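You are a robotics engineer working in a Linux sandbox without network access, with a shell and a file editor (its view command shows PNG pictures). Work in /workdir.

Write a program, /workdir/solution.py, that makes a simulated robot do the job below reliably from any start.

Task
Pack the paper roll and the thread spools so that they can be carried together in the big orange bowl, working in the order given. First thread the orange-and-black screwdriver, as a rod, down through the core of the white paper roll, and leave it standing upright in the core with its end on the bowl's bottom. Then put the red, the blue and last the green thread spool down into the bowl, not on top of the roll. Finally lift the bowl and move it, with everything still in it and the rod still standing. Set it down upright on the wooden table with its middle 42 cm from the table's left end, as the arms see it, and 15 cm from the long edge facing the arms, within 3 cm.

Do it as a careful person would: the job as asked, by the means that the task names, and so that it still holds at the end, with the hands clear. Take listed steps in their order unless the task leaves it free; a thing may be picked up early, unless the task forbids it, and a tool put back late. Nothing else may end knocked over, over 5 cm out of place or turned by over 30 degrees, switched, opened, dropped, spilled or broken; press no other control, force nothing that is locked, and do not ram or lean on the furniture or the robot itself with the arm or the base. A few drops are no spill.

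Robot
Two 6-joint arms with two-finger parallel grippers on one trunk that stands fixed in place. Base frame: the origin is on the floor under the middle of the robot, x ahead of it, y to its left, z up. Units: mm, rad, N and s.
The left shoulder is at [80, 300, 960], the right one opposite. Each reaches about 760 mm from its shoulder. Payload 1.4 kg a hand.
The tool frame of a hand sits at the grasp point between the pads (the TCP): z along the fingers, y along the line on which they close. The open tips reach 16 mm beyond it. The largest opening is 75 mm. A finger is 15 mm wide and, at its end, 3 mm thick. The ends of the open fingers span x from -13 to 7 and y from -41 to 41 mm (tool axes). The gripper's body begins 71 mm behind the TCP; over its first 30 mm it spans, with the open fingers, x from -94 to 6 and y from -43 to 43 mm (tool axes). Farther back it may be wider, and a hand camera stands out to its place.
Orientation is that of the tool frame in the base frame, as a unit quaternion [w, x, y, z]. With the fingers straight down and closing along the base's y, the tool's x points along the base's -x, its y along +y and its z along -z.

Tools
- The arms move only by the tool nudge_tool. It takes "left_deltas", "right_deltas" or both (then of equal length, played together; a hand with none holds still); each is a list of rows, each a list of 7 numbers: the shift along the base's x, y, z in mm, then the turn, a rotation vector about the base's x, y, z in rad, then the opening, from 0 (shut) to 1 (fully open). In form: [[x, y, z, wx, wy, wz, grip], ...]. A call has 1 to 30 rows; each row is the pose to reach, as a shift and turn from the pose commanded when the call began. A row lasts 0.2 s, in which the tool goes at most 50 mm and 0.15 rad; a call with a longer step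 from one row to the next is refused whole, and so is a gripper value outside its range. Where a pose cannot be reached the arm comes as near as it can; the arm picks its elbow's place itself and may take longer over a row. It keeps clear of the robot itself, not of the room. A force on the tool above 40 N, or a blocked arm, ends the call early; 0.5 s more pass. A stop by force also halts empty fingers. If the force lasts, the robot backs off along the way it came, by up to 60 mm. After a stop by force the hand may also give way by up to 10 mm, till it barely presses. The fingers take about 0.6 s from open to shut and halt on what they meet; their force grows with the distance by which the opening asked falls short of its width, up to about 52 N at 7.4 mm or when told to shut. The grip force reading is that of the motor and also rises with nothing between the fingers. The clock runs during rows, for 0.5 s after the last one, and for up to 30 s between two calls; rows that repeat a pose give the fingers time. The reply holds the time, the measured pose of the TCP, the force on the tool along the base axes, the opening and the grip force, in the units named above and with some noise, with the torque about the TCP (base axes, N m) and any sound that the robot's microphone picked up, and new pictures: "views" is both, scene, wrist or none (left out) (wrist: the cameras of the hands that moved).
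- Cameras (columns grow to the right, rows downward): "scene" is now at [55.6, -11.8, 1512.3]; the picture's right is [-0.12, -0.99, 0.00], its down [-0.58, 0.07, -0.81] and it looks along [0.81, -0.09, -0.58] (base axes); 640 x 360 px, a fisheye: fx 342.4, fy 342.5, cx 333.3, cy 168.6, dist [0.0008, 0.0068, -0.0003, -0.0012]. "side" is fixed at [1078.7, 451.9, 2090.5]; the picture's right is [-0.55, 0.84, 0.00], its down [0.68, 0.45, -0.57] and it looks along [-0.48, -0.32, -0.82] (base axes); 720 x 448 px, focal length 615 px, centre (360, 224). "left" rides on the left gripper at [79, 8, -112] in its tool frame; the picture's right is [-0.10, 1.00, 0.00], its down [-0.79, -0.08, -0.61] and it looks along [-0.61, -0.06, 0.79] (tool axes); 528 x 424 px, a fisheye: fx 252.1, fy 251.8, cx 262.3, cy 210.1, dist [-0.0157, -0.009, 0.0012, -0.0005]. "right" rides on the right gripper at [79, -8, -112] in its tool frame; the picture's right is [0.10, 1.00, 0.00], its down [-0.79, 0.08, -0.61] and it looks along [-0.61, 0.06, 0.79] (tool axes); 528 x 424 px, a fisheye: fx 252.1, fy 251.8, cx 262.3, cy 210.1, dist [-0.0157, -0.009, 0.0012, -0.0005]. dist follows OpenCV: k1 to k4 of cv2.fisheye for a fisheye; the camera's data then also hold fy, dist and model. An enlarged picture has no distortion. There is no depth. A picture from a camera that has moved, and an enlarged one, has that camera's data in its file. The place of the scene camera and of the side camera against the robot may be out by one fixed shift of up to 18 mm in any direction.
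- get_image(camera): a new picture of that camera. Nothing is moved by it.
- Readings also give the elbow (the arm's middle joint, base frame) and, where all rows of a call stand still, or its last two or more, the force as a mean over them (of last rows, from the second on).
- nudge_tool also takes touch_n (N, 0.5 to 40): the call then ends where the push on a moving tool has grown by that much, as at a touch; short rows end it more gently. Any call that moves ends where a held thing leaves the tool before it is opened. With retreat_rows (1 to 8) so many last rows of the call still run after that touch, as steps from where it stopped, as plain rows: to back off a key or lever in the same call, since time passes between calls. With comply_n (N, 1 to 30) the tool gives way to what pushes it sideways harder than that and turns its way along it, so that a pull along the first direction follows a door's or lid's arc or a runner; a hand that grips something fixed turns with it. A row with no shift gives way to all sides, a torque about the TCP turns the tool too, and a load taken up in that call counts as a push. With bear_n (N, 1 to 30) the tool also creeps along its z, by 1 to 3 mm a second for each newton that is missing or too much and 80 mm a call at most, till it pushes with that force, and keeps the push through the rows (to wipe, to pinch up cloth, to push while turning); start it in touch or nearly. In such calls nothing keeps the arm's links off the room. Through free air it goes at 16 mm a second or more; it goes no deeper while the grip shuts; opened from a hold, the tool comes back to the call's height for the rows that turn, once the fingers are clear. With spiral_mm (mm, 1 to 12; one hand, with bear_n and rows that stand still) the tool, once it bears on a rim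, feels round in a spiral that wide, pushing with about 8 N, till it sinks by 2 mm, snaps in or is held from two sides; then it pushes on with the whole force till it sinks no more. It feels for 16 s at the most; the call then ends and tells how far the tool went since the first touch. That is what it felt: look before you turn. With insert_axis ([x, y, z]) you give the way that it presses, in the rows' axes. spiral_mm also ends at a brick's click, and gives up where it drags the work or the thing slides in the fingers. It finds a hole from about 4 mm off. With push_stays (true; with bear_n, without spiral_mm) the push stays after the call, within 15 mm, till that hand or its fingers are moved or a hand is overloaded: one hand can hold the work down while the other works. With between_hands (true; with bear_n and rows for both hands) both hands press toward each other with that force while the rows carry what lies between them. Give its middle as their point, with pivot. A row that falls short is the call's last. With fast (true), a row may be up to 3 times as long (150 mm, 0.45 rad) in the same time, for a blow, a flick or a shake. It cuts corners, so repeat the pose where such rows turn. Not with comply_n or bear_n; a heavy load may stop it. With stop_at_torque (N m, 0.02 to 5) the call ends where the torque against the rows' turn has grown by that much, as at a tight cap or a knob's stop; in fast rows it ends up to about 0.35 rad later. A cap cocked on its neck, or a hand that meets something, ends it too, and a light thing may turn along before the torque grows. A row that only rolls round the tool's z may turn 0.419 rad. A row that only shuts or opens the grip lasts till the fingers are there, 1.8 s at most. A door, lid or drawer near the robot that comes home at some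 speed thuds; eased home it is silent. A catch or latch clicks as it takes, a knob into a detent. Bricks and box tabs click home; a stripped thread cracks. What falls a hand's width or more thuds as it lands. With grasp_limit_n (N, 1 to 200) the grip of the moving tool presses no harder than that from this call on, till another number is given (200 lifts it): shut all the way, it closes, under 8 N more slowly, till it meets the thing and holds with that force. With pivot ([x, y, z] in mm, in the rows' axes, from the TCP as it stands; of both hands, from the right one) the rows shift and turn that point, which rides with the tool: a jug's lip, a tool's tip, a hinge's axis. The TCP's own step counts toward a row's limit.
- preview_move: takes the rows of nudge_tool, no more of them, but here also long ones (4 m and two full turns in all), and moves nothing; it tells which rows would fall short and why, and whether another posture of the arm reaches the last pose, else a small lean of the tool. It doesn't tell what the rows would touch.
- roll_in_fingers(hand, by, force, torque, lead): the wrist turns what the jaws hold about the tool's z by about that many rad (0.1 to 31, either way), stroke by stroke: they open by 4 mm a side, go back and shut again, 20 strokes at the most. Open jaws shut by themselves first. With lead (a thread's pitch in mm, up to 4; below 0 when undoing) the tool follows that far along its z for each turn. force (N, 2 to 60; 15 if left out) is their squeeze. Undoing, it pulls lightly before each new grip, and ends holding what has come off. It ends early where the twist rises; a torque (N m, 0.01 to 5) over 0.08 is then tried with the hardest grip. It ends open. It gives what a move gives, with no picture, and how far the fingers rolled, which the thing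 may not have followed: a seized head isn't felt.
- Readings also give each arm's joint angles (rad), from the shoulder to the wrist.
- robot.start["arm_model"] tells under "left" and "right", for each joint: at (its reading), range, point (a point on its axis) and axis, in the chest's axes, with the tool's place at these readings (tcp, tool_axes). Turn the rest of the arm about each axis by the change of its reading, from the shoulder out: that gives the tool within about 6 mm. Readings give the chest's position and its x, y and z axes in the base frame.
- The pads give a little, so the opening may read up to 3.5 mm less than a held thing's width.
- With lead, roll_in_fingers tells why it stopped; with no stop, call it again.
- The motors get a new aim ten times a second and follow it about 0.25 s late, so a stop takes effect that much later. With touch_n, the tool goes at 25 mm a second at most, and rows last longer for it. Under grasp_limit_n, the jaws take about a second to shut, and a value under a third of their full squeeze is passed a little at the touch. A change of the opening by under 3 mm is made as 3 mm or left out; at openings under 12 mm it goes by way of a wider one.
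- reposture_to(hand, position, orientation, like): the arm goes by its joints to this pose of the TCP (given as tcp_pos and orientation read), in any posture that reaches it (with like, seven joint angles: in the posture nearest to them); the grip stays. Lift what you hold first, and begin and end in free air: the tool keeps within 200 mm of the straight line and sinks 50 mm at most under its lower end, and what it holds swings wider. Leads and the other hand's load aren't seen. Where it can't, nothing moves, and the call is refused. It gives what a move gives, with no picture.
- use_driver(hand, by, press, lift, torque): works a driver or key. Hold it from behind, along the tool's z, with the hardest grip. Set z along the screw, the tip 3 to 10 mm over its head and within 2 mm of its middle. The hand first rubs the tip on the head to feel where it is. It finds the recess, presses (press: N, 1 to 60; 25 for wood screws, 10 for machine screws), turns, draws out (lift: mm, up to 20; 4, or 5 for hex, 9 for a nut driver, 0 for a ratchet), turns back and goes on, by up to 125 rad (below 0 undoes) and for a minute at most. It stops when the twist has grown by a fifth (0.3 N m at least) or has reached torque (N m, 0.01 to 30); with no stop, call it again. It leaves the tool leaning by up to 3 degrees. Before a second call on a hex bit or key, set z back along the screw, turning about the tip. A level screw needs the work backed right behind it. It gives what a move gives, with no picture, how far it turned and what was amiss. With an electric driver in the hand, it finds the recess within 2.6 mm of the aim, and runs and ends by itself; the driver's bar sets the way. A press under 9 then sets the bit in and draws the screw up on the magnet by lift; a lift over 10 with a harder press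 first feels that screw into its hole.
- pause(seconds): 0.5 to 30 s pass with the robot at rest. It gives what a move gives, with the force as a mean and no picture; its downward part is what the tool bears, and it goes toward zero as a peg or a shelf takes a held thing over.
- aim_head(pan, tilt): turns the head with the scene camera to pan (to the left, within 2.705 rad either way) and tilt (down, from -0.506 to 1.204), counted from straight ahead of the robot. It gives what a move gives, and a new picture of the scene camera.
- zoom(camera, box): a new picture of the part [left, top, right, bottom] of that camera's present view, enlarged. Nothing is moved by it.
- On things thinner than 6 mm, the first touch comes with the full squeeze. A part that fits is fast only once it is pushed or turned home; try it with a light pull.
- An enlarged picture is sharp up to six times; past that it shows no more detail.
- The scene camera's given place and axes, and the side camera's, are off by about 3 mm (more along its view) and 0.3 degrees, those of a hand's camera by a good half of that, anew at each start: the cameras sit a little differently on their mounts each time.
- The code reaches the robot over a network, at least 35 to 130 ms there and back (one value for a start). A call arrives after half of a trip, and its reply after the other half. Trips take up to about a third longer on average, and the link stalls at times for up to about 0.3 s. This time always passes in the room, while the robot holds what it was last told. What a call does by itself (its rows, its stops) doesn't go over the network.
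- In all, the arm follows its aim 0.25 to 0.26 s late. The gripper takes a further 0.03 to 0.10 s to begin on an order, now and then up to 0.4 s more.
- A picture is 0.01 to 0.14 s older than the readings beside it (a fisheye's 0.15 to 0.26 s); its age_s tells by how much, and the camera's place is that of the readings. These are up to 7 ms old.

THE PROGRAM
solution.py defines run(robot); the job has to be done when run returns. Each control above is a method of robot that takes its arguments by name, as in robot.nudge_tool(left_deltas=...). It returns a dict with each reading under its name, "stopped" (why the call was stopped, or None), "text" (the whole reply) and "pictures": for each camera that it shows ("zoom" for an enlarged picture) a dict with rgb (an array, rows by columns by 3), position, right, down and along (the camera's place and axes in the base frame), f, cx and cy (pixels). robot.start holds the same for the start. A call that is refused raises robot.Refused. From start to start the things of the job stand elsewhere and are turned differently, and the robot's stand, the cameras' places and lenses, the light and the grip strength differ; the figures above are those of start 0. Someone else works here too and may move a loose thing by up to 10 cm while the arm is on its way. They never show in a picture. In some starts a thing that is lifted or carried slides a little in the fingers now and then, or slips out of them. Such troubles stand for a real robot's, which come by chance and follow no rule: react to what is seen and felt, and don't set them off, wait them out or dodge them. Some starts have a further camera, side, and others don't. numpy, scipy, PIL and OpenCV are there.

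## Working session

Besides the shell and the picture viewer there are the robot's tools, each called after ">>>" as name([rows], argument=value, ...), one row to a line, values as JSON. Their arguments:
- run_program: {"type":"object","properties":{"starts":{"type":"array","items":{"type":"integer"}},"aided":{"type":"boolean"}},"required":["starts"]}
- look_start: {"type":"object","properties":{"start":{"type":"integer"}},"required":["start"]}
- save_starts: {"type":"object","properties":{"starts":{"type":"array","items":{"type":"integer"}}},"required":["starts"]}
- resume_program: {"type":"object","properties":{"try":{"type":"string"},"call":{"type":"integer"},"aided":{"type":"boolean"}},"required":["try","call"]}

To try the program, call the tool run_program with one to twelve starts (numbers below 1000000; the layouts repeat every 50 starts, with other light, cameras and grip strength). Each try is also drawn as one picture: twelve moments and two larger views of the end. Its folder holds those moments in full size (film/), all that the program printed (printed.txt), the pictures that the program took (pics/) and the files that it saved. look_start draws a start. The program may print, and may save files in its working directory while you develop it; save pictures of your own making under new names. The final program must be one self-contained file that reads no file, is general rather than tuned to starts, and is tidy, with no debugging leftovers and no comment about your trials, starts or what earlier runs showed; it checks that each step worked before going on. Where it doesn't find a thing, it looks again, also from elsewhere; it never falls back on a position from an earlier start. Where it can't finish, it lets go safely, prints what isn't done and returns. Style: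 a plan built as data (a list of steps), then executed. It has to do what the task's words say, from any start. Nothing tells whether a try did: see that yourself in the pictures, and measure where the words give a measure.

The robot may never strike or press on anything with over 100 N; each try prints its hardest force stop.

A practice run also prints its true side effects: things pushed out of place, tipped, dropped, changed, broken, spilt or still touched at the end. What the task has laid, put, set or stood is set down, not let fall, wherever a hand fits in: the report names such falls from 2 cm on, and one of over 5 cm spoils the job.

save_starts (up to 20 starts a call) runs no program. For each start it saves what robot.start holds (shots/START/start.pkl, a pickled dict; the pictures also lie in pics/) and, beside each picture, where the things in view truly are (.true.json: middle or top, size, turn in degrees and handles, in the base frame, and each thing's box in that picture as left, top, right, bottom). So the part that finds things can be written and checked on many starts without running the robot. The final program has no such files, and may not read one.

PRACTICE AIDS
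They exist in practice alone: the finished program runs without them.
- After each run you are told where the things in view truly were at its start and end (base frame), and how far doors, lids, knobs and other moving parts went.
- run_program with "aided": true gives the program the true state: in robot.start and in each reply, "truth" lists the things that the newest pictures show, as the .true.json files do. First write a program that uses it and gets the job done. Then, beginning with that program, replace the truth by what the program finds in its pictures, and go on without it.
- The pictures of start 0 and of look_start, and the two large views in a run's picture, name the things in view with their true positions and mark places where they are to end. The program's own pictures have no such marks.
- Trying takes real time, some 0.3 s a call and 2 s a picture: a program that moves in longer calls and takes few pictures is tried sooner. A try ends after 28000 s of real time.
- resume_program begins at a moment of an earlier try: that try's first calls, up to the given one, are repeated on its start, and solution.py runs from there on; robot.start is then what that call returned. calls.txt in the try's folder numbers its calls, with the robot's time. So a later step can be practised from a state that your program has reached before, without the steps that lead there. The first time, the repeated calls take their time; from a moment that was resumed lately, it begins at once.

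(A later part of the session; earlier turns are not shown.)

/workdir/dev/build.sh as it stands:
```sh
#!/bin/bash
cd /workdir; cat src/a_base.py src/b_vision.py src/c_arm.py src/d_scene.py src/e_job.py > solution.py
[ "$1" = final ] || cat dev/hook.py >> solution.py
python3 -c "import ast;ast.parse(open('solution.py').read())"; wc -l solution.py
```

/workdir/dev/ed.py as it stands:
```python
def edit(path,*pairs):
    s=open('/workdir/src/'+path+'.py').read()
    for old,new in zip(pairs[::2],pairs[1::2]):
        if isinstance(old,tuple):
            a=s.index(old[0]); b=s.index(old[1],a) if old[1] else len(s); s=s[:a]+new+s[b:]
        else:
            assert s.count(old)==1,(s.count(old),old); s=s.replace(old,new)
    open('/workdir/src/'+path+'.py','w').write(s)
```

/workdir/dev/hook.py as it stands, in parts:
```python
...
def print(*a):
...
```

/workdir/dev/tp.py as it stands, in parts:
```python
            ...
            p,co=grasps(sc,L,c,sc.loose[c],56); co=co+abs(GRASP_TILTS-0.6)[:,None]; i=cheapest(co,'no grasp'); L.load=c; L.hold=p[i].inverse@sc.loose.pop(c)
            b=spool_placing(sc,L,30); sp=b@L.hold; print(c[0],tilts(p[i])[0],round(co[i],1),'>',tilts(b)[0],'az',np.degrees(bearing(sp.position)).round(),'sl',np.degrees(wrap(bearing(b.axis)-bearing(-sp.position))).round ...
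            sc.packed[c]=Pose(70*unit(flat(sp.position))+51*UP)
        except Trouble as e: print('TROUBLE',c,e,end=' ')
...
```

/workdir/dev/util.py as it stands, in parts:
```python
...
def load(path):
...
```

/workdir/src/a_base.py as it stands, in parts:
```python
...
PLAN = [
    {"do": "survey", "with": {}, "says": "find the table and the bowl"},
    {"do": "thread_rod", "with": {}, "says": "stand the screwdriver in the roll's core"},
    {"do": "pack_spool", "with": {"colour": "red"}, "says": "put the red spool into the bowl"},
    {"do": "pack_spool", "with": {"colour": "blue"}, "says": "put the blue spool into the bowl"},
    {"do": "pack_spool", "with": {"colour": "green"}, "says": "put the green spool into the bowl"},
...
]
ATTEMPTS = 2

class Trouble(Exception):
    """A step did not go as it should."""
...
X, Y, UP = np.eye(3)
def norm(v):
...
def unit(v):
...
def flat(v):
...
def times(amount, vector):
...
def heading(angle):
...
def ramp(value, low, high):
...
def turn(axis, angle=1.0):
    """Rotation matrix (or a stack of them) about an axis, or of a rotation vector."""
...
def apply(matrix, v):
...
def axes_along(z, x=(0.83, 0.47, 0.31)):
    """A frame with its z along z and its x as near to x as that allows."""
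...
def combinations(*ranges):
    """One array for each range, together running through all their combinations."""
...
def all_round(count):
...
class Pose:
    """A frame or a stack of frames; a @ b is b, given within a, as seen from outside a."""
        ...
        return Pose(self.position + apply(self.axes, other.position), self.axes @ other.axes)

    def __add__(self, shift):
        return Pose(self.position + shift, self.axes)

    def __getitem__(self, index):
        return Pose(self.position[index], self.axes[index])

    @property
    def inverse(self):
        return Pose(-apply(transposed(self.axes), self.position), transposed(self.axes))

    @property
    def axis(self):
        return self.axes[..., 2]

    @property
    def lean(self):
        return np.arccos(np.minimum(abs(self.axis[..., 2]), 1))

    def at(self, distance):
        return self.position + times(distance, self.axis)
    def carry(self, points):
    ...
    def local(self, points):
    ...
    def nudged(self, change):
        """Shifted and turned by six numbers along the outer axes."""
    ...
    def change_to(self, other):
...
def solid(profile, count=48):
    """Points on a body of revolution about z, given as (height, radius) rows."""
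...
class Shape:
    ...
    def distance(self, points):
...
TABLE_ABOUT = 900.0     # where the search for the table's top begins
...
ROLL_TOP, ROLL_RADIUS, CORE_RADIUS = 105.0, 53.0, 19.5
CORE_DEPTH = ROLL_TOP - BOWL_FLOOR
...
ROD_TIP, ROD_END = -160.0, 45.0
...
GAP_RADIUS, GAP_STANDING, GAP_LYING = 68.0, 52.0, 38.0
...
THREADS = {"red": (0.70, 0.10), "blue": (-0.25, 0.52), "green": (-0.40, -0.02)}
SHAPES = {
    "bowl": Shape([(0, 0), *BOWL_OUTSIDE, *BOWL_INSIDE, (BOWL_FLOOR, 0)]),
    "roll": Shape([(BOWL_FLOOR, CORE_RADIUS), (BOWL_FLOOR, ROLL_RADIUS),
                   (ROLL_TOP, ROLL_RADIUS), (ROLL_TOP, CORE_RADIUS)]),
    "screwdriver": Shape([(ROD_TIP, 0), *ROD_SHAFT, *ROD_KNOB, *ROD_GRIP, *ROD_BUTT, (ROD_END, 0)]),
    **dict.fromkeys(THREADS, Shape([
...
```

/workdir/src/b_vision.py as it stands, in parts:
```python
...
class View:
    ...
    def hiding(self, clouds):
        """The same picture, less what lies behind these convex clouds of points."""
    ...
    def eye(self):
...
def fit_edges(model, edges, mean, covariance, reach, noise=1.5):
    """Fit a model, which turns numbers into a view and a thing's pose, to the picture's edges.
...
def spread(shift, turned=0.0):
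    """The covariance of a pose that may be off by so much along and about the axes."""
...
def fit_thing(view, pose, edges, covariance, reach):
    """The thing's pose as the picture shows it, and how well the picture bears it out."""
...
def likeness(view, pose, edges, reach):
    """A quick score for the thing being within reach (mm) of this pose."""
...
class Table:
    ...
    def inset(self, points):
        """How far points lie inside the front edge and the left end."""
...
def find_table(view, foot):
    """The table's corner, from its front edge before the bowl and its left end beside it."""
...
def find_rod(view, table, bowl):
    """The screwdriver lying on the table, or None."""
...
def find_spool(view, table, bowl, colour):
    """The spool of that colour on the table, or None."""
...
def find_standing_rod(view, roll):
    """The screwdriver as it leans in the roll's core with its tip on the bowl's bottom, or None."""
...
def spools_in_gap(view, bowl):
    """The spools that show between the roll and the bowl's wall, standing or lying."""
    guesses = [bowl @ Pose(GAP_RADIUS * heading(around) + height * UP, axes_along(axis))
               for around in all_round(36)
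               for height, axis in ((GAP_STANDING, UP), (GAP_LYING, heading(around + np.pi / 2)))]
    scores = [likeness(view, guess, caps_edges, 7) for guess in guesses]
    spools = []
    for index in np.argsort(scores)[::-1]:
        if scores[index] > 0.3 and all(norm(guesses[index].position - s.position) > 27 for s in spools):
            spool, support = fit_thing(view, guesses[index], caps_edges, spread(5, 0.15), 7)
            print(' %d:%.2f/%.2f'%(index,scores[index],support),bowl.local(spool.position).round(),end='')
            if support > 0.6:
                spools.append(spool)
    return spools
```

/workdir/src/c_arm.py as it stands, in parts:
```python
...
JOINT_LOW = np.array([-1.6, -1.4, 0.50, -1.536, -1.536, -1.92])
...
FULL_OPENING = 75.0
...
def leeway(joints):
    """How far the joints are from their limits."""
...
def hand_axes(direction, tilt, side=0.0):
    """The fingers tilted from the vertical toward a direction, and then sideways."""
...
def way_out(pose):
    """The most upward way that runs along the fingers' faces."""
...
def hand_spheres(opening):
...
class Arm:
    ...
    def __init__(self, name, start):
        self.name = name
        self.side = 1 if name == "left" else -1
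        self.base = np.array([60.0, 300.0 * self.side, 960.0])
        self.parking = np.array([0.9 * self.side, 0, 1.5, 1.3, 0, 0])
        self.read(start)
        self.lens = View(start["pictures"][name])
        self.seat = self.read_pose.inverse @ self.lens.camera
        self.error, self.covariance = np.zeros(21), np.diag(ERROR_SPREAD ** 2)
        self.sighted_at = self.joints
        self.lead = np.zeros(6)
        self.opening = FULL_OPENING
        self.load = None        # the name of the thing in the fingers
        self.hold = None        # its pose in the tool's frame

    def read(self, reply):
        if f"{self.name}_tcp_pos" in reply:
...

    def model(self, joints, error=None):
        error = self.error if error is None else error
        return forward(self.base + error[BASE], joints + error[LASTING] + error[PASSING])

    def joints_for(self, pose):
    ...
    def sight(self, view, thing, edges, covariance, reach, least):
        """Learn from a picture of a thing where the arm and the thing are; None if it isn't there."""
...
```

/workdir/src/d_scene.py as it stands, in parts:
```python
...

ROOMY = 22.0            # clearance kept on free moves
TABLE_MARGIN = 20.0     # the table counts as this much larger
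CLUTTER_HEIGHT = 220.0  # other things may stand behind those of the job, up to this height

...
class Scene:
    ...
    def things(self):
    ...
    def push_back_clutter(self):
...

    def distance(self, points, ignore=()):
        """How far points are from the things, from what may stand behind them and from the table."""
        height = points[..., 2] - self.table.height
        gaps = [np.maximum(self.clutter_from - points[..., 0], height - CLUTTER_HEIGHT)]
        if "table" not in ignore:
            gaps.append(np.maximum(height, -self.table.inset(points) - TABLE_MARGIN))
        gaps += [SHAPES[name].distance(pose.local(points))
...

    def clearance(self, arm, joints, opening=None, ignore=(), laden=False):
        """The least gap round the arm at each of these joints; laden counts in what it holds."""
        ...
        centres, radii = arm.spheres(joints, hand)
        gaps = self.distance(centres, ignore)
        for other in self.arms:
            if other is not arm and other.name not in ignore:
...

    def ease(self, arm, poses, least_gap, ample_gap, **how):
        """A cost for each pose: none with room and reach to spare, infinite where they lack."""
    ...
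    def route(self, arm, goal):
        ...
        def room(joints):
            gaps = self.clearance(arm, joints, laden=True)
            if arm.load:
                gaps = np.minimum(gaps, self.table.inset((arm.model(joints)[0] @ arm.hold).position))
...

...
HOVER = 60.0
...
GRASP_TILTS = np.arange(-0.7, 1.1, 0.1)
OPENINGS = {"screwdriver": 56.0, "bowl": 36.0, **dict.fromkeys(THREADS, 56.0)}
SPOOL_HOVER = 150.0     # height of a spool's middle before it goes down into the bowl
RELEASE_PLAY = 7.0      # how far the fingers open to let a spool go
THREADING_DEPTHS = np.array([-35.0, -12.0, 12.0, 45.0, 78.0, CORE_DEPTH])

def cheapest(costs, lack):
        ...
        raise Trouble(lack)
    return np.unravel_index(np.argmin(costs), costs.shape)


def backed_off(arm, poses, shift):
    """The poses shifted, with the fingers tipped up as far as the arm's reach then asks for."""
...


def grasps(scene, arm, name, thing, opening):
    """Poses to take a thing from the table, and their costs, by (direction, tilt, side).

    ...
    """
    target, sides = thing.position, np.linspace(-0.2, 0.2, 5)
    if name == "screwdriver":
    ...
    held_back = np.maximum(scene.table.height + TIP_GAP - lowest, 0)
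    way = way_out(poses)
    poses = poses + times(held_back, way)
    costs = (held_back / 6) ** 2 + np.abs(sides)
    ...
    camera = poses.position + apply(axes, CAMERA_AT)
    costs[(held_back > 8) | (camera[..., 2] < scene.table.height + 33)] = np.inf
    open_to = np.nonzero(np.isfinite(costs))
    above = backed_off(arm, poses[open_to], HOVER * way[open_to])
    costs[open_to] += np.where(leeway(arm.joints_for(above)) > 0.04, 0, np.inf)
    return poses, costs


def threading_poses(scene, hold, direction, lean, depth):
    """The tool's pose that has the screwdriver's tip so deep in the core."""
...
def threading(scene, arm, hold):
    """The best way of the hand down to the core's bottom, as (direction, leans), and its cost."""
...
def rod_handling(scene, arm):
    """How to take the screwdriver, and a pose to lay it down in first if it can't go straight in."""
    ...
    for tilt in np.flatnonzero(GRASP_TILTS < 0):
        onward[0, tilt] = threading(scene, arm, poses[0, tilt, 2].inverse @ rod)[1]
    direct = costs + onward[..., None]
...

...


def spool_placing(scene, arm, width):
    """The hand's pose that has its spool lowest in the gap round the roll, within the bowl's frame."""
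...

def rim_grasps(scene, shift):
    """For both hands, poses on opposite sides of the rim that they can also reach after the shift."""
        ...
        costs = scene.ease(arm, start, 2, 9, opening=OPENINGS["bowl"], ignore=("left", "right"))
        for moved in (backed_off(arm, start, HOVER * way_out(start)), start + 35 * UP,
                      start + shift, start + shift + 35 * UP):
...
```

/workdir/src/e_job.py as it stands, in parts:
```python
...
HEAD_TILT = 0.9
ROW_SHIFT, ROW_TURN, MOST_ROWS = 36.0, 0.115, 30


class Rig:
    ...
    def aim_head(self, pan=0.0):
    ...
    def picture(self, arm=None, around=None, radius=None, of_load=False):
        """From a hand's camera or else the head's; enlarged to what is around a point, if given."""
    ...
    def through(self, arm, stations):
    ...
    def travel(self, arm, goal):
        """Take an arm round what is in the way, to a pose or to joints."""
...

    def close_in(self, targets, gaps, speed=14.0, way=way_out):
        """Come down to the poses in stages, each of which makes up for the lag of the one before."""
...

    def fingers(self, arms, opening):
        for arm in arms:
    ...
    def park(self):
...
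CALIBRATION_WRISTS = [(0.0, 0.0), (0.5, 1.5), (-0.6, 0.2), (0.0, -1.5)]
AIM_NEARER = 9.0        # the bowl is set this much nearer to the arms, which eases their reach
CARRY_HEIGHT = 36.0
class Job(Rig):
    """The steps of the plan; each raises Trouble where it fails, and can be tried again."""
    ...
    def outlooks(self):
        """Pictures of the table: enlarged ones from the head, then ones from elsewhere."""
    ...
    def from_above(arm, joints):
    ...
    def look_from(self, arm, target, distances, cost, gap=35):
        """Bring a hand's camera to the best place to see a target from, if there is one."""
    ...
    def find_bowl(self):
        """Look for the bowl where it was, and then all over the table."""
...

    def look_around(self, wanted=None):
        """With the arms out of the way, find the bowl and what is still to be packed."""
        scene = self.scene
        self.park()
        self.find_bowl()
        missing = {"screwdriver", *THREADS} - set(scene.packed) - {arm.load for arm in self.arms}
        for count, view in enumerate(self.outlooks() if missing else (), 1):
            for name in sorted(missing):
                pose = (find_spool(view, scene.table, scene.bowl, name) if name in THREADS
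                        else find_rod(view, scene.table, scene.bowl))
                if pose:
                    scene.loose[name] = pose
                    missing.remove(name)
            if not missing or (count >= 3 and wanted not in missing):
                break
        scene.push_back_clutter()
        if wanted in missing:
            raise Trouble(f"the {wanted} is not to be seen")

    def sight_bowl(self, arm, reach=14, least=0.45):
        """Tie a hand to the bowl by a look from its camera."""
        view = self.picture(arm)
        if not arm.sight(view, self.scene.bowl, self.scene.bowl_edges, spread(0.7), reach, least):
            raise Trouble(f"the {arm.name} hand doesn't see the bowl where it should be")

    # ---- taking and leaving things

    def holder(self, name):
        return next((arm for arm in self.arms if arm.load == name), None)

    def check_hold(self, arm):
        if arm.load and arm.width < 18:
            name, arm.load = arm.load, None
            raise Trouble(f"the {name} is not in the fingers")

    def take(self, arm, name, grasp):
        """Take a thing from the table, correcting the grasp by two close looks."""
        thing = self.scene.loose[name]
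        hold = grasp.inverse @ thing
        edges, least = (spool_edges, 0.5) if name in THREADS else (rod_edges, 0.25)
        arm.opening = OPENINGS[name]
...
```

View /workdir/dev/m.png

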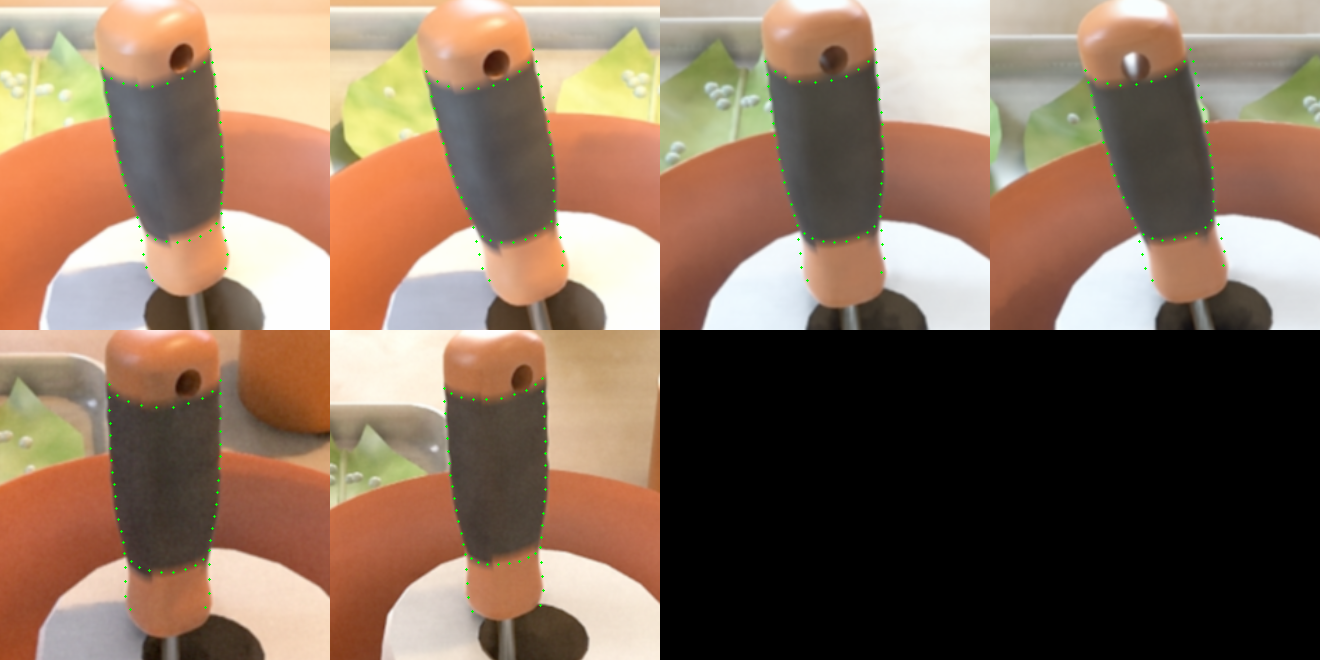

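```bash
cd /workdir && cat > /tmp/e4.py <<'EOF'
import sys; sys.path.insert(0,'dev')
from ed import edit
edit('b_vision',
("    guesses = [bowl @ Pose(GAP_RADIUS",None),
'''    view = view.hiding([bowl.carry(solid([(ROLL_TOP, ROLL_RADIUS + 2)]))])
    around = all_round(36)
    spools = []
    for height, axes in ((GAP_STANDING, np.eye(3)), (GAP_LYING, axes_along(heading(around + np.pi / 2)))):
        guesses = bowl @ Pose(GAP_RADIUS * heading(around) + height * UP, axes)
        scores = np.array([likeness(view, guesses[i], caps_edges, 7) for i in range(len(around))])
        for index in np.argsort(-scores)[:np.sum(scores > 0.4)]:
            if likeness(view, guesses[index], caps_edges, 7) > 0.35:
                spool, support = fit_thing(view, guesses[index], caps_edges, spread(5, 0.15), 7)
                if support > 0.6 and all(norm(spool.position - s.position) > 22 for s in spools):
                    spools.append(spool)
                    view = view.hiding([spool.carry(SHAPES["red"].skin)])
    return spools

''')
edit('c_arm',"        self.hold = None        # its pose in the tool's frame\n","        self.hold = None        # its pose in the tool's frame\n        self.grasp = None       # the tool's pose when it took it\n")
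edit('d_scene',
"ROOMY = 22.0            # clearance kept on free moves\n","ROOMY = 22.0            # clearance kept on free moves\nFLOOR = 35.0            # and so much more over the table, where things may have been moved\n",
'''    def distance(self, points, ignore=()):''','''    def distance(self, points, ignore=(), floor=0.0):''',
"gaps.append(np.maximum(height, -self.table.inset(points) - TABLE_MARGIN))","gaps.append(np.maximum(height - floor, -self.table.inset(points) - TABLE_MARGIN))",
"ignore=(), laden=False):","ignore=(), laden=False, floor=0.0):",
"gaps = self.distance(centres, ignore)\n","gaps = self.distance(centres, ignore, floor)\n",
"            gaps = self.clearance(arm, joints, laden=True)\n","            gaps = self.clearance(arm, joints, laden=True, floor=FLOOR)\n",
("def backed_off(","def grasps("),
'''def backed_off(arm, poses, shift, pivot=np.zeros(3)):
    """The poses shifted, with the fingers tipped outward as far as the arm's reach then asks for."""
    moved = (poses + shift) @ Pose(pivot)
    across = unit(np.cross(moved.position - arm.base, UP))
    least = np.clip(arm.joints_for(poses)[..., 2] - 1e-3, JOINT_LOW[2] + 0.02, JOINT_LOW[2] + 0.12)
    tipped = np.zeros(moved.position.shape[:-1])
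    for _ in range(14):
        result = Pose(moved.position, turn(across, tipped) @ moved.axes) @ Pose(-pivot)
        straight = arm.joints_for(result)[..., 2] < least
        if not straight.any():
            break
        tipped = tipped + 0.03 * straight
    return result


def way_down(arm, pose, gaps):
    """Stages on the way to a pose, along the fingers' faces."""
    return backed_off(arm, pose, times(gaps, way_out(pose)))


''',
"np.linspace(-0.2, 0.2, 5)","np.linspace(-0.3, 0.3, 7)",
"costs[(held_back > 8)","costs[(held_back > 9)",
'''    above = backed_off(arm, poses[open_to], HOVER * way[open_to])
''','''    above = way_down(arm, poses[open_to], HOVER)
''',
'''    way = way_out(poses)
    poses = poses + times(held_back, way)''','''    poses = poses + times(held_back, way_out(poses))''',
"poses[0, tilt, 2].inverse","poses[0, tilt, 3].inverse",
("def spool_placing(","def rim_grasps("),
'''def way_into_gap(scene, arm, placing):
    """Stages from above down to a placing, which keep to the gap's middle as long as they can."""
    placing = Pose(placing.position[..., None, :], placing.axes[..., None, :, :])
    spool = (placing @ arm.hold).position - scene.bowl.position
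    rises = (SPOOL_HOVER - spool[..., 2]) * (1, 0.7, 0.45, 0.25, 0.1, 0)
    outward = np.minimum(GAP_MIDDLE - norm(spool[..., :2]), 0.3 * rises)
    return backed_off(arm, placing, times(rises, UP) + times(outward, unit(flat(spool))), arm.hold.position)


def spool_placing(scene, arm):
    """The hand's pose that has its spool lowest in the gap round the roll, within the bowl's frame."""
    around, slant, tilt, radius = combinations(
        all_round(36), (-0.4, -0.2, 0.0, 0.2, 0.4), np.arange(0.3, 1.05, 0.05), (70.0, 72.0, 74.0, 77.0))
    axes = hand_axes(around + np.pi + slant, tilt)
    poses = Pose(scene.bowl.position + times(radius, heading(around)) - apply(axes, arm.hold.position), axes)
    poses = poses[leeway(arm.joints_for(poses + 70 * UP)) > 0.04]
    skin = arm.hold.carry(SHAPES[arm.load].skin)
    hand = hand_spheres(arm.width + RELEASE_PLAY)
    options = []
    for height in np.r_[90:35:-2]:
        lowered = poses + height * UP
        hand_gaps = (scene.distance(lowered.carry(hand[:, :3])) - hand[:, 3]).min(-1)
        fits = (hand_gaps > 2.5) & (scene.distance(lowered.carry(skin)).min(-1) > 1.0)
        poses, lowered = poses[fits], lowered[fits]
        if not fits.any():
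            break
        crowding = sum(1 - ramp(norm(flat((lowered @ arm.hold).position - other.position)), 33, 50)
                       for name, other in scene.things.items() if name in THREADS)
        costs = height - 0.7 * np.minimum(hand_gaps[fits], 6) + 5 * crowding
        options += [(costs[i], lowered[i]) for i in np.argsort(costs)[:60]]
    if options:
        costs = np.array([cost for cost, _ in options])
        poses = Pose(np.array([p.position for _, p in options]), np.array([p.axes for _, p in options]))
        ways = way_into_gap(scene, arm, poses)
        costs += 3 * scene.ease(arm, ways[:, :3], 3, 7, opening=arm.width, laden=True).max(1)
        costs += 3 * scene.ease(arm, ways[:, 3:], 0.5, 1, opening=arm.width, laden=True).max(1)
    return scene.bowl.inverse @ poses[cheapest(costs if options else [np.inf],
                                               "the hand finds no room to put the spool down in the bowl")]


''',
"RELEASE_PLAY = 7.0 ","GAP_MIDDLE = 79.0       # between the roll and the bowl's rim\nRELEASE_PLAY = 8.0 ",
"backed_off(arm, start, HOVER * way_out(start))","way_down(arm, start, HOVER)",
"return np.unravel_index(np.argmin(costs), costs.shape)","return np.unravel_index(np.argmin(costs), np.shape(costs))",
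)
edit('e_job',
("    def close_in(self","    def fingers("),
'''    def descend(self, ways, short, speed=10.0):
        """Come down in stages, each making up for the lag of the one before, till something bears.

        short is how far above its last pose a hand may be held up.
        """
        pressed = dict.fromkeys(ways, 0.0)

        def above(arm, index):
            return arm.pose.position[2] - ways[arm].position[index, 2]

        for index in range(min(len(way.position) for way in ways.values())):
            if max(above(arm, index) for arm in ways) > 1.5:
                self.straight({arm: way[index] for arm, way in ways.items()}, speed)
                pressed = {arm: max(pressed[arm] + above(arm, index), 0) for arm in ways}
            if np.mean(list(pressed.values())) > HARDEST_LAG:
                short -= max(above(arm, -1) for arm in ways)
                self.straight({arm: arm.pose + 0.4 * pressed[arm] * UP for arm in ways}, speed)
                break
        if short < 0:
            raise Trouble("something is in the way")

''',
"ROW_SHIFT, ROW_TURN, MOST_ROWS = 36.0, 0.115, 30\n","ROW_SHIFT, ROW_TURN, MOST_ROWS = 36.0, 0.115, 30\nHARDEST_LAG = 13.0      # the arms are soft: lagging so far behind, a hand presses with a few newtons\n",
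("    def look_around(self",None),
'''    def look_around(self, wanted=None):
        """With the arms out of the way, find the bowl and what is still to be packed.

        Tells whether the wanted thing is on the table.
        """
        scene = self.scene
        self.park()
        self.find_bowl()
        if "screwdriver" in scene.packed:
            self.rod_stands()
        missing = {"screwdriver", *THREADS} - set(scene.packed) - {arm.load for arm in self.arms}
        for count, view in enumerate(self.outlooks() if missing else (), 1):
            for name in sorted(missing):
                pose = (find_spool(view, scene.table, scene.bowl, name) if name in THREADS
                        else find_rod(view, scene.table, scene.bowl))
                if pose:
                    scene.loose[name] = pose
                    missing.remove(name)
            if not missing or (count >= 3 and wanted not in missing):
                break
        scene.push_back_clutter()
        return wanted not in missing

    def sight_bowl(self, arm, reach=14, least=0.45):
        """Tie a hand to the bowl by a look from its camera."""
        view = self.picture(arm)
        if not arm.sight(view, self.scene.bowl, self.scene.bowl_edges, spread(0.7), reach, least):
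            raise Trouble(f"the {arm.name} hand doesn't see the bowl where it should be")

    def rod_stands(self, arm=None):
        """Measure the screwdriver in the roll's core. Tells whether it stands there."""
        roll = self.scene.things["roll"]
        rod = find_standing_rod(self.picture(arm, roll.at(150), 100), roll)
        if rod:
            self.scene.packed["screwdriver"] = self.scene.bowl.inverse @ rod
        return rod is not None

    def spool_lies_in_bowl(self, colour, arm, spot):
        """Look into the bowl at a spot. Tells whether there is a spool besides the earlier ones."""
        scene = self.scene
        if not self.look_from(arm, spot, (200, 250, 300), lambda j: self.from_above(arm, j)):
            return False
        self.sight_bowl(arm)
        view = self.picture(arm, scene.bowl.at(60), 130)
        seen = spools_in_gap(view, scene.bowl)
        for name in set(THREADS) & set(scene.packed) - {colour}:
            seen.sort(key=lambda spool: norm(spool.position - scene.things[name].position))
            if seen and norm(flat(seen[0].position - scene.things[name].position)) < 22:
                scene.packed[name] = scene.bowl.inverse @ seen.pop(0)
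        if seen:
            scene.packed[colour] = scene.bowl.inverse @ min(seen, key=lambda s: norm(s.position - spot))
        return bool(seen)

    def measure_load(self, arm, views, edges, swings, reach):
        """See how a thing lies in the fingers. Tells how far that is from what was thought."""
        guesses = [arm.pose @ Pose(np.zeros(3), turn(Y, swing)) @ arm.hold for swing in swings]
        thing = max(guesses, key=lambda guess: sum(likeness(view, guess, edges, reach) for view in views))
        x, covariance, seen = np.zeros(6), spread(reach / 2, 0.1), False
        for view in views:
            fit = fit_edges(lambda x: (view, thing.nudged(x)), edges, x, covariance, reach)
            if fit[2] > 0.35:
                x, covariance, seen = fit[0], fit[1], True
        if not seen:
            raise Trouble(f"the {arm.load} doesn't show in the fingers")
        ends = times(np.array([-1.0, 1.0]), UP) * 22 + (ROD_TIP * UP if arm.load == "screwdriver" else 0)
        before, arm.hold = arm.hold, arm.pose.inverse @ thing.nudged(x)
        return norm(arm.hold.carry(ends) - before.carry(ends)).max()

    # ---- taking and leaving things

    def holder(self, name):
        return next((arm for arm in self.arms if arm.load == name), None)

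    def check_hold(self, arm):
        if not arm.holds:
            raise Trouble(f"the {arm.load} is not in the fingers")

    def take(self, arm, name, grasp):
        """Take a thing from the table, correcting the grasp by close looks."""
        thing = self.scene.loose[name]
        hold = grasp.inverse @ thing
        edges, least = (spool_edges, 0.5) if name in THREADS else (rod_edges, 0.25)
        arm.opening = OPENINGS[name]
        self.travel(arm, way_down(arm, grasp, HOVER))
        for gaps in ([30.0], [16.0, 6.0, 0.0]):
            view = self.picture(arm, thing.position, 60 if name in THREADS else 110)
            thing = arm.sight(view, thing, edges, spread((4, 4, 1), (0, 0, 0.06 * (thing.lean > 0.5))),
                              14, least)
            if not thing:
                raise Trouble(f"the {name} is no longer where it was")
            self.scene.loose[name], grasp = thing, thing @ hold.inverse
            self.descend({arm: way_down(arm, grasp, gaps)}, 6)
        self.fingers([arm], 0)
        hold = arm.pose.inverse @ self.scene.loose.pop(name)
        arm.load, arm.hold, arm.grasp = name, hold + -hold.position[1] * Y, arm.pose
        self.check_hold(arm)
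        self.straight({arm: backed_off(arm, arm.pose, HOVER * UP)})
        self.check_hold(arm)

    def release(self, arms, opening):
        """Open the fingers a little and draw them up and away."""
        for arm in arms:
            arm.load = None
        self.fingers(arms, opening)
        self.straight({arm: way_down(arm, arm.pose, HOVER) for arm in arms}, 12)

    def lay_down(self, arm, pose):
        """Put what the hand holds on the table."""
        self.travel(arm, backed_off(arm, pose, HOVER * UP))
        self.check_hold(arm)
        self.descend({arm: backed_off(arm, pose, times([25, 10, 3, -1], UP))}, HOVER)
        name = arm.load
        self.scene.loose[name] = arm.pose @ arm.hold
        self.release([arm], OPENINGS[name])

    def stand_aside(self, arm):
        """Take a laden hand back over the place where it took its load, and look for the bowl anew."""
        above = backed_off(arm, arm.grasp, times([140, 110, 85, HOVER], UP))
        self.travel(arm, above[np.argmax(leeway(arm.joints_for(above)) > 0.02)])
        self.check_hold(arm)
        self.look_around()

    def recover(self):
        """After trouble: put the bowl down, forget what has left the fingers, get the hands clear."""
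        scene = self.scene
        if self.holder("bowl"):
            self.put_bowl_down(flat(self.held_bowl().position) + scene.table.height * UP)
        for arm in self.arms:
            if arm.load and not arm.holds:
                arm.load = None
                self.fingers([arm], OPENINGS["bowl"])
            for _ in range(3):
                if scene.table and scene.clearance(arm, arm.joints, laden=True) < 12:
                    self.straight({arm: way_down(arm, arm.pose, 40)}, 12)

    def give_up(self):
        """Put back what is still held, and take the arms away."""
        for arm in self.arms:
            if arm.load:
                self.lay_down(arm, arm.grasp)
        if self.scene.table:
            self.park()

    # ---- the steps

    def survey(self):
        scene = self.scene
        for arm in self.arms:
            if arm.pose.position[2] < TABLE_ABOUT + 100:
                above = flat(arm.pose.position) + (TABLE_ABOUT + 125) * UP
                self.straight({arm: Pose(above, turn(Y, -0.2) @ arm.pose.axes)}, 30)
            if scene.table:
                self.travel(arm, arm.parking)
            else:
                self.through(arm, [arm.joints, arm.parking])
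        self.find_bowl()
        table, strength = find_table(self.aim_head(), scene.bowl.position)
        if strength < 0.012:
            raise Trouble("the table's edges are not to be seen")
        scene.table = table
        self.look_around()
        for arm in self.arms:
            for index, wrist in enumerate(CALIBRATION_WRISTS):
                self.look_from(arm, scene.bowl.at(80), (290, 350), lambda j: norm(j[:, 4:] - wrist), 55)
                self.sight_bowl(arm, 50 if index < 2 else 25, 0.5)
            self.travel(arm, arm.parking)

    def thread_rod(self):
        scene = self.scene
        if self.holder("screwdriver"):
            self.stand_aside(self.holder("screwdriver"))
        elif "screwdriver" not in scene.packed:
            self.take_rod()
        if self.holder("screwdriver"):
            self.insert_rod(self.holder("screwdriver"))
        self.park()
        self.find_bowl()
        if not self.rod_stands():
            arm = self.arms[0]
            self.look_from(arm, scene.bowl.at(140), (280, 330), lambda j: abs(j[:, 4:]).sum(1), 50)
            if not self.rod_stands(arm):
                del scene.packed["screwdriver"]
                raise Trouble("the screwdriver doesn't stand in the core")

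    def take_rod(self):
        """Take the screwdriver so that it can be threaded, first laying it otherwise if need be."""
        for _ in range(3):
            if not self.look_around("screwdriver"):
                raise Trouble("the screwdriver is not to be seen")
            arm = min(self.arms, key=lambda a: norm(a.base - self.scene.loose["screwdriver"].position))
            grasp, laying = rod_handling(self.scene, arm)
            self.take(arm, "screwdriver", grasp)
            if not laying:
                return
            self.lay_down(arm, laying)
        raise Trouble("the screwdriver can't be laid so that it can be threaded")

    def insert_rod(self, arm):
        scene = self.scene
        watcher, = (other for other in self.arms if other is not arm)
        for _ in range(3):
            (direction, leans), cost = threading(scene, arm, arm.hold)
            if not np.isfinite(cost):
                self.lay_down(arm, arm.grasp)
                raise Trouble("the hand can't reach the core as it holds the screwdriver")
            self.travel(arm, threading_poses(scene, arm.hold, direction, leans[0], THREADING_DEPTHS[0]))
            self.check_hold(arm)
            self.look_from(watcher, scene.bowl.at(135), (280, 330), lambda j: abs(j[:, 4:]).sum(1), 50)
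            self.sight_bowl(watcher)
            middle = (arm.pose @ arm.hold).at(-65)
            views = [self.picture(camera, middle, 150, of_load=True) for camera in (None, watcher)]
            if self.measure_load(arm, views, rod_edges, np.linspace(-0.4, 0.4, 11), 20) < 15:
                break
        way = threading_poses(scene, arm.hold, direction, leans[1:], THREADING_DEPTHS[1:])
        self.descend({arm: way}, 20)
        self.check_hold(arm)
        scene.packed["screwdriver"] = scene.bowl.inverse @ arm.pose @ arm.hold
        arm.load = None
        self.fingers([arm], FULL_OPENING)
        self.straight({arm: arm.pose + -70 * unit(flat(arm.pose.axis)) + 15 * UP})

    def pack_spool(self, colour):
        scene = self.scene
        if self.holder(colour):
            self.stand_aside(self.holder(colour))
        elif self.look_around(colour):
            arm = min(self.arms, key=lambda a: norm(a.base - scene.loose[colour].position) - 200 * a.side)
            poses, costs = grasps(scene, arm, colour, scene.loose[colour], OPENINGS[colour])
            costs = costs + abs(GRASP_TILTS - 0.6)[:, None]
            self.take(arm, colour, poses[cheapest(costs, f"the {colour} spool is out of reach")])
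        looks = [(arm, scene.bowl.at(GAP_STANDING) + GAP_RADIUS * heading(around * arm.side))
                 for around in (2.4, 1.2) for arm in self.arms]
        if self.holder(colour):
            looks.insert(0, (self.holder(colour), self.put_in_gap(self.holder(colour))))
        for arm, spot in looks:
            if self.spool_lies_in_bowl(colour, arm, spot):
                scene.loose.pop(colour, None)
                return
            self.travel(arm, arm.parking)
        scene.packed.pop(colour, None)
        raise Trouble(f"the {colour} spool is not to be seen in the bowl")

    def put_in_gap(self, arm):
        """Put the spool down between the roll and the bowl's wall. Tells where."""
        scene, colour = self.scene, arm.load
        for _ in range(3):
            placing = spool_placing(scene, arm)
            self.travel(arm, way_into_gap(scene, arm, scene.bowl @ placing)[0])
            self.check_hold(arm)
            self.sight_bowl(arm)
            view = self.picture(arm, (arm.pose @ arm.hold).position, 50, of_load=True)
            if self.measure_load(arm, [view], spool_edges, np.linspace(-0.6, 0.6, 7), 10) < 5:
                break
        way = way_into_gap(scene, arm, scene.bowl @ placing)
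        self.descend({arm: way[1:]}, 16)
        self.check_hold(arm)
        spot = scene.bowl.local((arm.pose @ arm.hold).position)
        scene.packed[colour] = Pose(GAP_RADIUS * unit(flat(spot)) + GAP_STANDING * UP)
        arm.load = None
        self.fingers([arm], arm.width + RELEASE_PLAY)
        self.straight({arm: way[2]}, 10)
        self.straight({arm: way[0]})
        return scene.things[colour].position

    def carry_bowl(self, from_left_end, from_front_edge):
        scene, table = self.scene, self.scene.table
        goal = table.corner + from_left_end * table.rightward + (from_front_edge - AIM_NEARER) * table.inward
        self.look_around()
        self.take_bowl(goal)
        for _ in range(3):
            self.move_bowl(flat(scene.bowl.position) + (table.height + CARRY_HEIGHT) * UP, 8)
            if scene.bowl.position[2] > table.height + 0.6 * CARRY_HEIGHT:
                break
        else:
            raise Trouble("the bowl doesn't come off the table")
        while norm(flat(goal - scene.bowl.position)) > 25:
            way = flat(goal - scene.bowl.position)
            self.move_bowl(goal - way + way / np.ceil(norm(way) / 90) + CARRY_HEIGHT * UP, 14)
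        self.put_bowl_down(goal)
        self.look_around()
        if norm(scene.bowl.position - goal) > 12:
            raise Trouble("the bowl is not at its place")
        if not self.rod_stands():
            raise Trouble("the screwdriver is not to be seen standing")

    def take_bowl(self, goal):
        """Take the bowl by its rim with both hands."""
        scene = self.scene
        holds = dict(zip(self.arms, rim_grasps(scene, goal - scene.bowl.position)))
        for arm, hold in holds.items():
            arm.opening = OPENINGS["bowl"]
            self.travel(arm, way_down(arm, scene.bowl @ hold, HOVER))
        for arm in self.arms:
            self.sight_bowl(arm)
        self.descend({arm: way_down(arm, scene.bowl @ hold, [40, 22, 8, 0]) for arm, hold in holds.items()}, 6)
        self.fingers(self.arms, 0)
        for arm in self.arms:
            arm.load, arm.hold = "bowl", arm.pose.inverse @ scene.bowl
        for arm in self.arms:
            self.check_hold(arm)

    def held_bowl(self):
        """The bowl's pose as the hands tell it."""
        left, right = (arm.pose @ arm.hold for arm in self.arms)
        return left.nudged(left.change_to(right) / 2)

    def hands_for(self, place):
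        """The hands' poses that have the bowl upright at a place."""
        bowl = self.held_bowl()
        return {arm: Pose(flat(arm.pose.position + place - bowl.position)
                          + (place[2] + bowl.local(arm.pose.position)[2]) * UP, arm.pose.axes)
                for arm in self.arms}

    def move_bowl(self, place, speed):
        """Move the held bowl, and see how it then hangs in the fingers."""
        self.straight(self.hands_for(place), speed)
        for arm in self.arms:
            self.check_hold(arm)
        left, right = self.arms
        left.hold = left.pose.inverse @ self.held_bowl()
        views = [self.picture(None, self.held_bowl().at(55), 160, of_load=True),
                 *(self.picture(arm, of_load=True) for arm in self.arms)]
        self.measure_load(left, views, self.scene.bowl_edges, [0.0], 16)
        self.scene.bowl = left.pose @ left.hold
        right.hold = right.pose.inverse @ self.scene.bowl

    def put_bowl_down(self, place):
        ways = {arm: pose + times([16, 7, 1, -4], UP) for arm, pose in self.hands_for(place).items()}
        self.descend(ways, np.inf, 5)
        self.scene.bowl = Pose(flat(self.held_bowl().position) + place[2] * UP)
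        self.release(self.arms, OPENINGS["bowl"])

    def attempt(self, action, says):
        try:
            action()
            return True
        except Trouble as trouble:
            print(f"{says}: {trouble}")
            return False

    def perform(self, step):
        for _ in range(ATTEMPTS):
            if self.attempt(lambda: getattr(self, step["do"])(**step["with"]), step["says"]):
                return True
            self.attempt(self.recover, "get clear")
        return False


def run(robot):
    job = Job(robot)
    for index, step in enumerate(PLAN):
        if not job.perform(step):
            job.attempt(job.give_up, "let go")
            print("Not done:", "; ".join(left["says"] for left in PLAN[index:]))
            return
    print("Done.")
''')
edit('d_scene',"THREADING_DEPTHS = np.array([-35.0, -12.0, 12.0, 45.0, 78.0, CORE_DEPTH])","THREADING_DEPTHS = np.array([-35.0, -12.0, 12.0, 45.0, 75.0, CORE_DEPTH - 6, CORE_DEPTH + 5])")
edit('c_arm','''    def model(self, joints, error=None):''','''    @property
    def holds(self):
        """Whether the fingers are still kept apart by the load."""
        return self.width > (2.5 if self.load == "bowl" else 18.0)

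    def model(self, joints, error=None):''')
edit('a_base',"ATTEMPTS = 2","ATTEMPTS = 4")
s=open('dev/tp.py').read()
s=s.replace("b=spool_placing(sc,L,30)","L.width=28.5; b=spool_placing(sc,L)").replace("sc.packed[c]=Pose(70*","L.load=None; sc.packed[c]=Pose(68*")
open('dev/tp.py','w').write(s)
EOF
python3 /tmp/e4.py && dev/build.sh && python3 dev/tp.py 0 1 2 3 4 6 7 8 9
```

```text
1794 solution.py
0 [29.  0.] -> [ 450. -265.] -85.0 [23.  0.] thread 0.45 [0.   0.06] 0.0 6.9
    r 34.0 0.0 > 32.0 az 140.0 sl 0.0 r 72.0 h 60.0 | b 34.0 0.0 > 32.0 az 180.0 sl 0.0 r 72.0 h 60.0 | g 34.0 0.0 > 34.0 az 100.0 sl -0.0 r 70.0 h 62.0 | rim 80.0 [np.float64(32.0), np.float64(30.0)] 11.1
1 [29.  0.] -> [ 475. -335.] 85.0 [24. -6.] thread 0.35 [-0.06  0.06] 0.2 4.5
    r 40.0 0.1 > 46.0 az 140.0 sl 0.0 r 72.0 h 74.0 | b 34.0 0.0 > 52.0 az 180.0 sl -11.0 r 74.0 h 84.0 | g 34.0 0.0 > 49.0 az 110.0 sl 23.0 r 74.0 h 86.0 | rim 82.0 [np.float64(60.0), np.float64(41.0)] 5.5
2 [13. 11.] -> [ 450. -335.] -96.0 [29.  0.] thread 0.34 [0.   0.06] 0.0 5.1
    r 34.0 0.0 > 32.0 az 180.0 sl 0.0 r 72.0 h 60.0 | b 34.0 0.0 > 32.0 az 100.0 sl -0.0 r 72.0 h 60.0 | g 34.0 0.0 > 32.0 az 140.0 sl -0.0 r 70.0 h 58.0 | rim 85.0 [np.float64(35.0), np.float64(41.0)] 9.1
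3 [11.  0.] -> [ 425. -405.] -106.0 [23.  0.] thread -0.14 [0.   0.06] 0.0 4.4
    r 34.0 0.0 > 32.0 az 110.0 sl 0.0 r 70.0 h 58.0 | b 34.0 0.0 > 32.0 az 160.0 sl 0.0 r 70.0 h 58.0 | g 34.0 0.0 > 40.0 az -170.0 sl -11.0 r 72.0 h 74.0 | rim 91.0 [np.float64(32.0), np.float64(32.0)] 7.7
4 [0. 0.] -> [ 450. -265.] -85.0 [23.  0.] thread 0.45 [-0.06  0.06] 0.12 6.2
    r 46.0 0.2 > 40.0 az 170.0 sl 0.0 r 72.0 h 68.0 | b 34.0 0.0 > 34.0 az 130.0 sl 0.0 r 70.0 h 62.0 | g 34.0 0.0 > 43.0 az 100.0 sl 23.0 r 72.0 h 80.0 | rim 71.0 [np.float64(52.0), np.float64(32.0)] 8.4
6 [11.  0.] -> [ 475. -405.] 76.0 [24. -6.] thread -0.15 [0.   0.06] 0.0 2.7
    r 34.0 0.0 > 40.0 az 140.0 sl -0.0 r 72.0 h 72.0 | b 34.0 0.0 > 49.0 az 100.0 sl 11.0 r 74.0 h 82.0 | g 34.0 0.0 > 46.0 az 170.0 sl -11.0 r 74.0 h 80.0 | rim 82.0 [np.float64(55.0), np.float64(35.0)] 3.8
7 [11.  0.] -> [ 450. -265.] -85.0 [23.  0.] thread 0.31 [-0.06  0.06] 0.12 6.4
    r 34.0 0.0 > 32.0 az 140.0 sl -0.0 r 70.0 h 58.0 | b 46.0 0.2 > 40.0 az 180.0 sl 0.0 r 74.0 h 68.0 | g 34.0 0.0 > 40.0 az 110.0 sl 0.0 r 74.0 h 72.0 | rim 95.0 [np.float64(41.0), np.float64(35.0)] 8.9
8 [23.  0.] -> [ 500. -300.] -90.0 [24.  6.] thread 0.4 [-0.06  0.06] 0.12 5.0
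    r 46.0 0.2 > 40.0 az 100.0 sl -0.0 r 72.0 h 68.0 | b 40.0 0.1 > 34.0 az -170.0 sl 0.0 r 70.0 h 60.0 | g 34.0 0.0 > 32.0 az 150.0 sl -0.0 r 72.0 h 60.0 | rim 85.0 [np.float64(38.0), np.float64(41.0)] 9.1
9 [23.  0.] thread 0.06 [0.   0.06] 0.0 0.5
    r 34.0 0.0 > 37.0 az 130.0 sl 0.0 r 70.0 h 66.0 | b 34.0 0.0 > 40.0 az 160.0 sl 0.0 r 72.0 h 72.0 | g 34.0 0.0 > 43.0 az 100.0 sl 23.0 r 72.0 h 80.0 | rim 77.0 [np.float64(49.0), np.float64(41.0)] 2.1
```

>>> run_program(starts=[1,2,3,4])

```text
start 1: the program ran to its end; ended at 395 s after 228 calls; force stops 0; side effects: red thread spool was let fall 3 cm into its place; blue thread spool was let fall 3 cm into its place; green thread spool was let fall 2 cm into its place; picture: runs/010_start1/film.png
truly, at the start (base frame, mm): cross screwdriver middle [552.0, -313.0, 915.0], turned 170.0 degrees; mixbowl top [611.0, -100.0, 907.0], turned 90.0 degrees; red thread spool middle [661.0, 257.0, 922.0], turned -95.0 degrees; plastic bowl middle [611.0, -100.0, 951.0], turned 90.0 degrees; blue thread spool middle [504.0, 59.0, 922.0], turned -5.0 degrees; green thread spool middle [441.0, 236.0, 922.0], turned -124.0 degrees; table edge top [535.0, -500.0, 900.0], turned 90.0 degrees; toilet roll middle [611.0, -100.0, 956.0], turned 90.0 degrees
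truly, at the end (base frame, mm): cross screwdriver middle [570.0, 36.0, 1007.0], turned -178.0 degrees; red thread spool middle [521.0, 88.0, 952.0], turned -125.0 degrees; plastic bowl middle [558.0, 31.0, 951.0], turned 77.0 degrees; blue thread spool middle [552.0, 98.0, 952.0], turned -1.0 degrees; green thread spool middle [493.0, 59.0, 948.0], turned -149.0 degrees; table edge top [535.0, -500.0, 900.0], turned 90.0 degrees
truly, parts that move: frother button slides from 0 (shut) to 3 (open) mm: -0 at the start, -0 to -0 on the way, -0 at the end
[56] stand the screwdriver in the roll's core: the screwdriver is no longer where it was
[201] carry the bowl to its place: the bowl is not at its place
[228] Done.

start 2: the program ran to its end; ended at 393 s after 214 calls; force stops 0; side effects: none; picture: runs/010_start2/film.png
truly, at the start (base frame, mm): cross screwdriver middle [569.0, -317.0, 915.0], turned -83.0 degrees; mixbowl top [500.0, -66.0, 907.0], turned 90.0 degrees; red thread spool middle [456.0, 309.0, 922.0], turned 94.0 degrees; plastic bowl middle [500.0, -66.0, 951.0], turned 90.0 degrees; blue thread spool middle [556.0, 269.0, 922.0], turned 178.0 degrees; green thread spool middle [474.0, 162.0, 922.0], turned 31.0 degrees; table edge top [485.0, -400.0, 900.0], turned 90.0 degrees; toilet roll middle [500.0, -66.0, 956.0], turned 90.0 degrees; green mug middle [704.0, -364.0, 945.0], turned -110.0 degrees; lettuce leaf middle [700.0, 174.0, 915.0], turned 94.0 degrees; water jug middle [718.0, 345.0, 980.0], turned -95.0 degrees; whole milk bottle middle [690.0, -496.0, 994.0], turned -90.0 degrees; salad dish middle [700.0, 84.0, 912.0], turned 90.0 degrees; lettuce leaf middle [700.0, 84.0, 915.0], turned 90.0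 degrees
truly, at the end (base frame, mm): cross screwdriver middle [516.0, 130.0, 1008.0], turned -176.0 degrees; mixbowl top [503.0, 131.0, 907.0], turned 91.0 degrees; red thread spool middle [436.0, 126.0, 954.0], turned 141.0 degrees; plastic bowl middle [503.0, 131.0, 951.0], turned 91.0 degrees; blue thread spool middle [493.0, 197.0, 953.0], turned 150.0 degrees; green thread spool middle [450.0, 172.0, 951.0], turned 58.0 degrees; table edge top [485.0, -400.0, 900.0], turned 90.0 degrees; lid middle [690.0, -496.0, 1083.0], turned -90.0 degrees
truly, parts that move: frother button slides from 0 (shut) to 3 (open) mm: -0 at the start, -0 to -0 on the way, -0 at the end
[35] stand the screwdriver in the roll's core: the screwdriver is no longer where it was
[147] put the green spool into the bowl: the green is no longer where it was
[214] Done.

start 3: the program ran to its end; ended at 466 s after 260 calls; force stops 0; side effects: none; picture: runs/010_start3/film.png
truly, at the start (base frame, mm): cross screwdriver middle [482.0, -379.0, 915.0], turned 151.0 degrees; mixbowl top [500.0, -80.0, 907.0], turned 90.0 degrees; red thread spool middle [454.0, 163.0, 922.0], turned 53.0 degrees; plastic bowl middle [500.0, -80.0, 951.0], turned 90.0 degrees; blue thread spool middle [546.0, 186.0, 922.0], turned -2.0 degrees; green thread spool middle [400.0, 345.0, 922.0], turned 176.0 degrees; table edge top [485.0, -450.0, 900.0], turned 90.0 degrees; toilet roll middle [500.0, -80.0, 956.0], turned 90.0 degrees; lettuce leaf middle [700.0, 160.0, 915.0], turned 94.0 degrees; whole milk bottle middle [690.0, -510.0, 994.0], turned -90.0 degrees; salad dish middle [700.0, 70.0, 912.0], turned 90.0 degrees; lettuce leaf middle [700.0, 70.0, 915.0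], turned 90.0 degrees; water jug middle [718.0, 331.0, 980.0], turned -95.0 degrees; green mug middle [704.0, -378.0, 945.0], turned -110.0 degrees
truly, at the end (base frame, mm): cross screwdriver middle [515.0, 80.0, 1006.0], turned 177.0 degrees; mixbowl top [500.0, 81.0, 907.0], turned 73.0 degrees; red thread spool middle [503.0, 148.0, 940.0], turned 100.0 degrees; plastic bowl middle [500.0, 81.0, 951.0], turned 73.0 degrees; blue thread spool middle [441.0, 112.0, 951.0], turned 38.0 degrees; green thread spool middle [466.0, 137.0, 952.0], turned 178.0 degrees; table edge top [485.0, -450.0, 900.0], turned 90.0 degrees; lid middle [690.0, -510.0, 1083.0], turned -90.0 degrees; whole milk bottle middle [690.0, -510.0, 994.0], turned -90.0 degrees
truly, parts that move: frother button slides from 0 (shut) to 3 (open) mm: -0 at the start, -0 to -0 on the way, -0 at the end
[35] stand the screwdriver in the roll's core: the screwdriver is no longer where it was
[161] put the green spool into the bowl: something is in the way
[174] put the green spool into the bowl: something is in the way
[218] carry the bowl to its place: the right arm can't reach there
[260] Done.

start 4: the program ran to its end; ended at 45 s after 30 calls; force stops 0; side effects: none; picture: runs/010_start4/film.png
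truly, at the start (base frame, mm): cross screwdriver middle [436.0, -276.0, 915.0], turned -14.0 degrees; mixbowl top [577.0, -50.0, 907.0], turned 90.0 degrees; red thread spool middle [682.0, 370.0, 922.0], turned 1.0 degrees; plastic bowl middle [577.0, -50.0, 951.0], turned 90.0 degrees; blue thread spool middle [431.0, 234.0, 922.0], turned -145.0 degrees; green thread spool middle [421.0, 151.0, 922.0], turned -105.0 degrees; table edge top [485.0, -450.0, 900.0], turned 90.0 degrees; toilet roll middle [577.0, -50.0, 956.0], turned 90.0 degrees
truly, at the end (base frame, mm): cross screwdriver middle [436.0, -276.0, 915.0], turned -14.0 degrees; mixbowl top [577.0, -50.0, 907.0], turned 90.0 degrees; red thread spool middle [682.0, 370.0, 922.0], turned 1.0 degrees; plastic bowl middle [577.0, -50.0, 951.0], turned 90.0 degrees; blue thread spool middle [431.0, 234.0, 922.0], turned -145.0 degrees; green thread spool middle [421.0, 151.0, 922.0], turned -105.0 degrees; table edge top [485.0, -450.0, 900.0], turned 90.0 degrees
[9] find the table and the bowl: the bowl is not to be seen
[16] find the table and the bowl: the bowl is not to be seen
[23] find the table and the bowl: the bowl is not to be seen
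[30] find the table and the bowl: the bowl is not to be seen
[30] Not done: find the table and the bowl; stand the screwdriver in the roll's core; put the red spool into the bowl; put the blue spool into the bowl; put the green spool into the bowl; carry the bowl to its place
```

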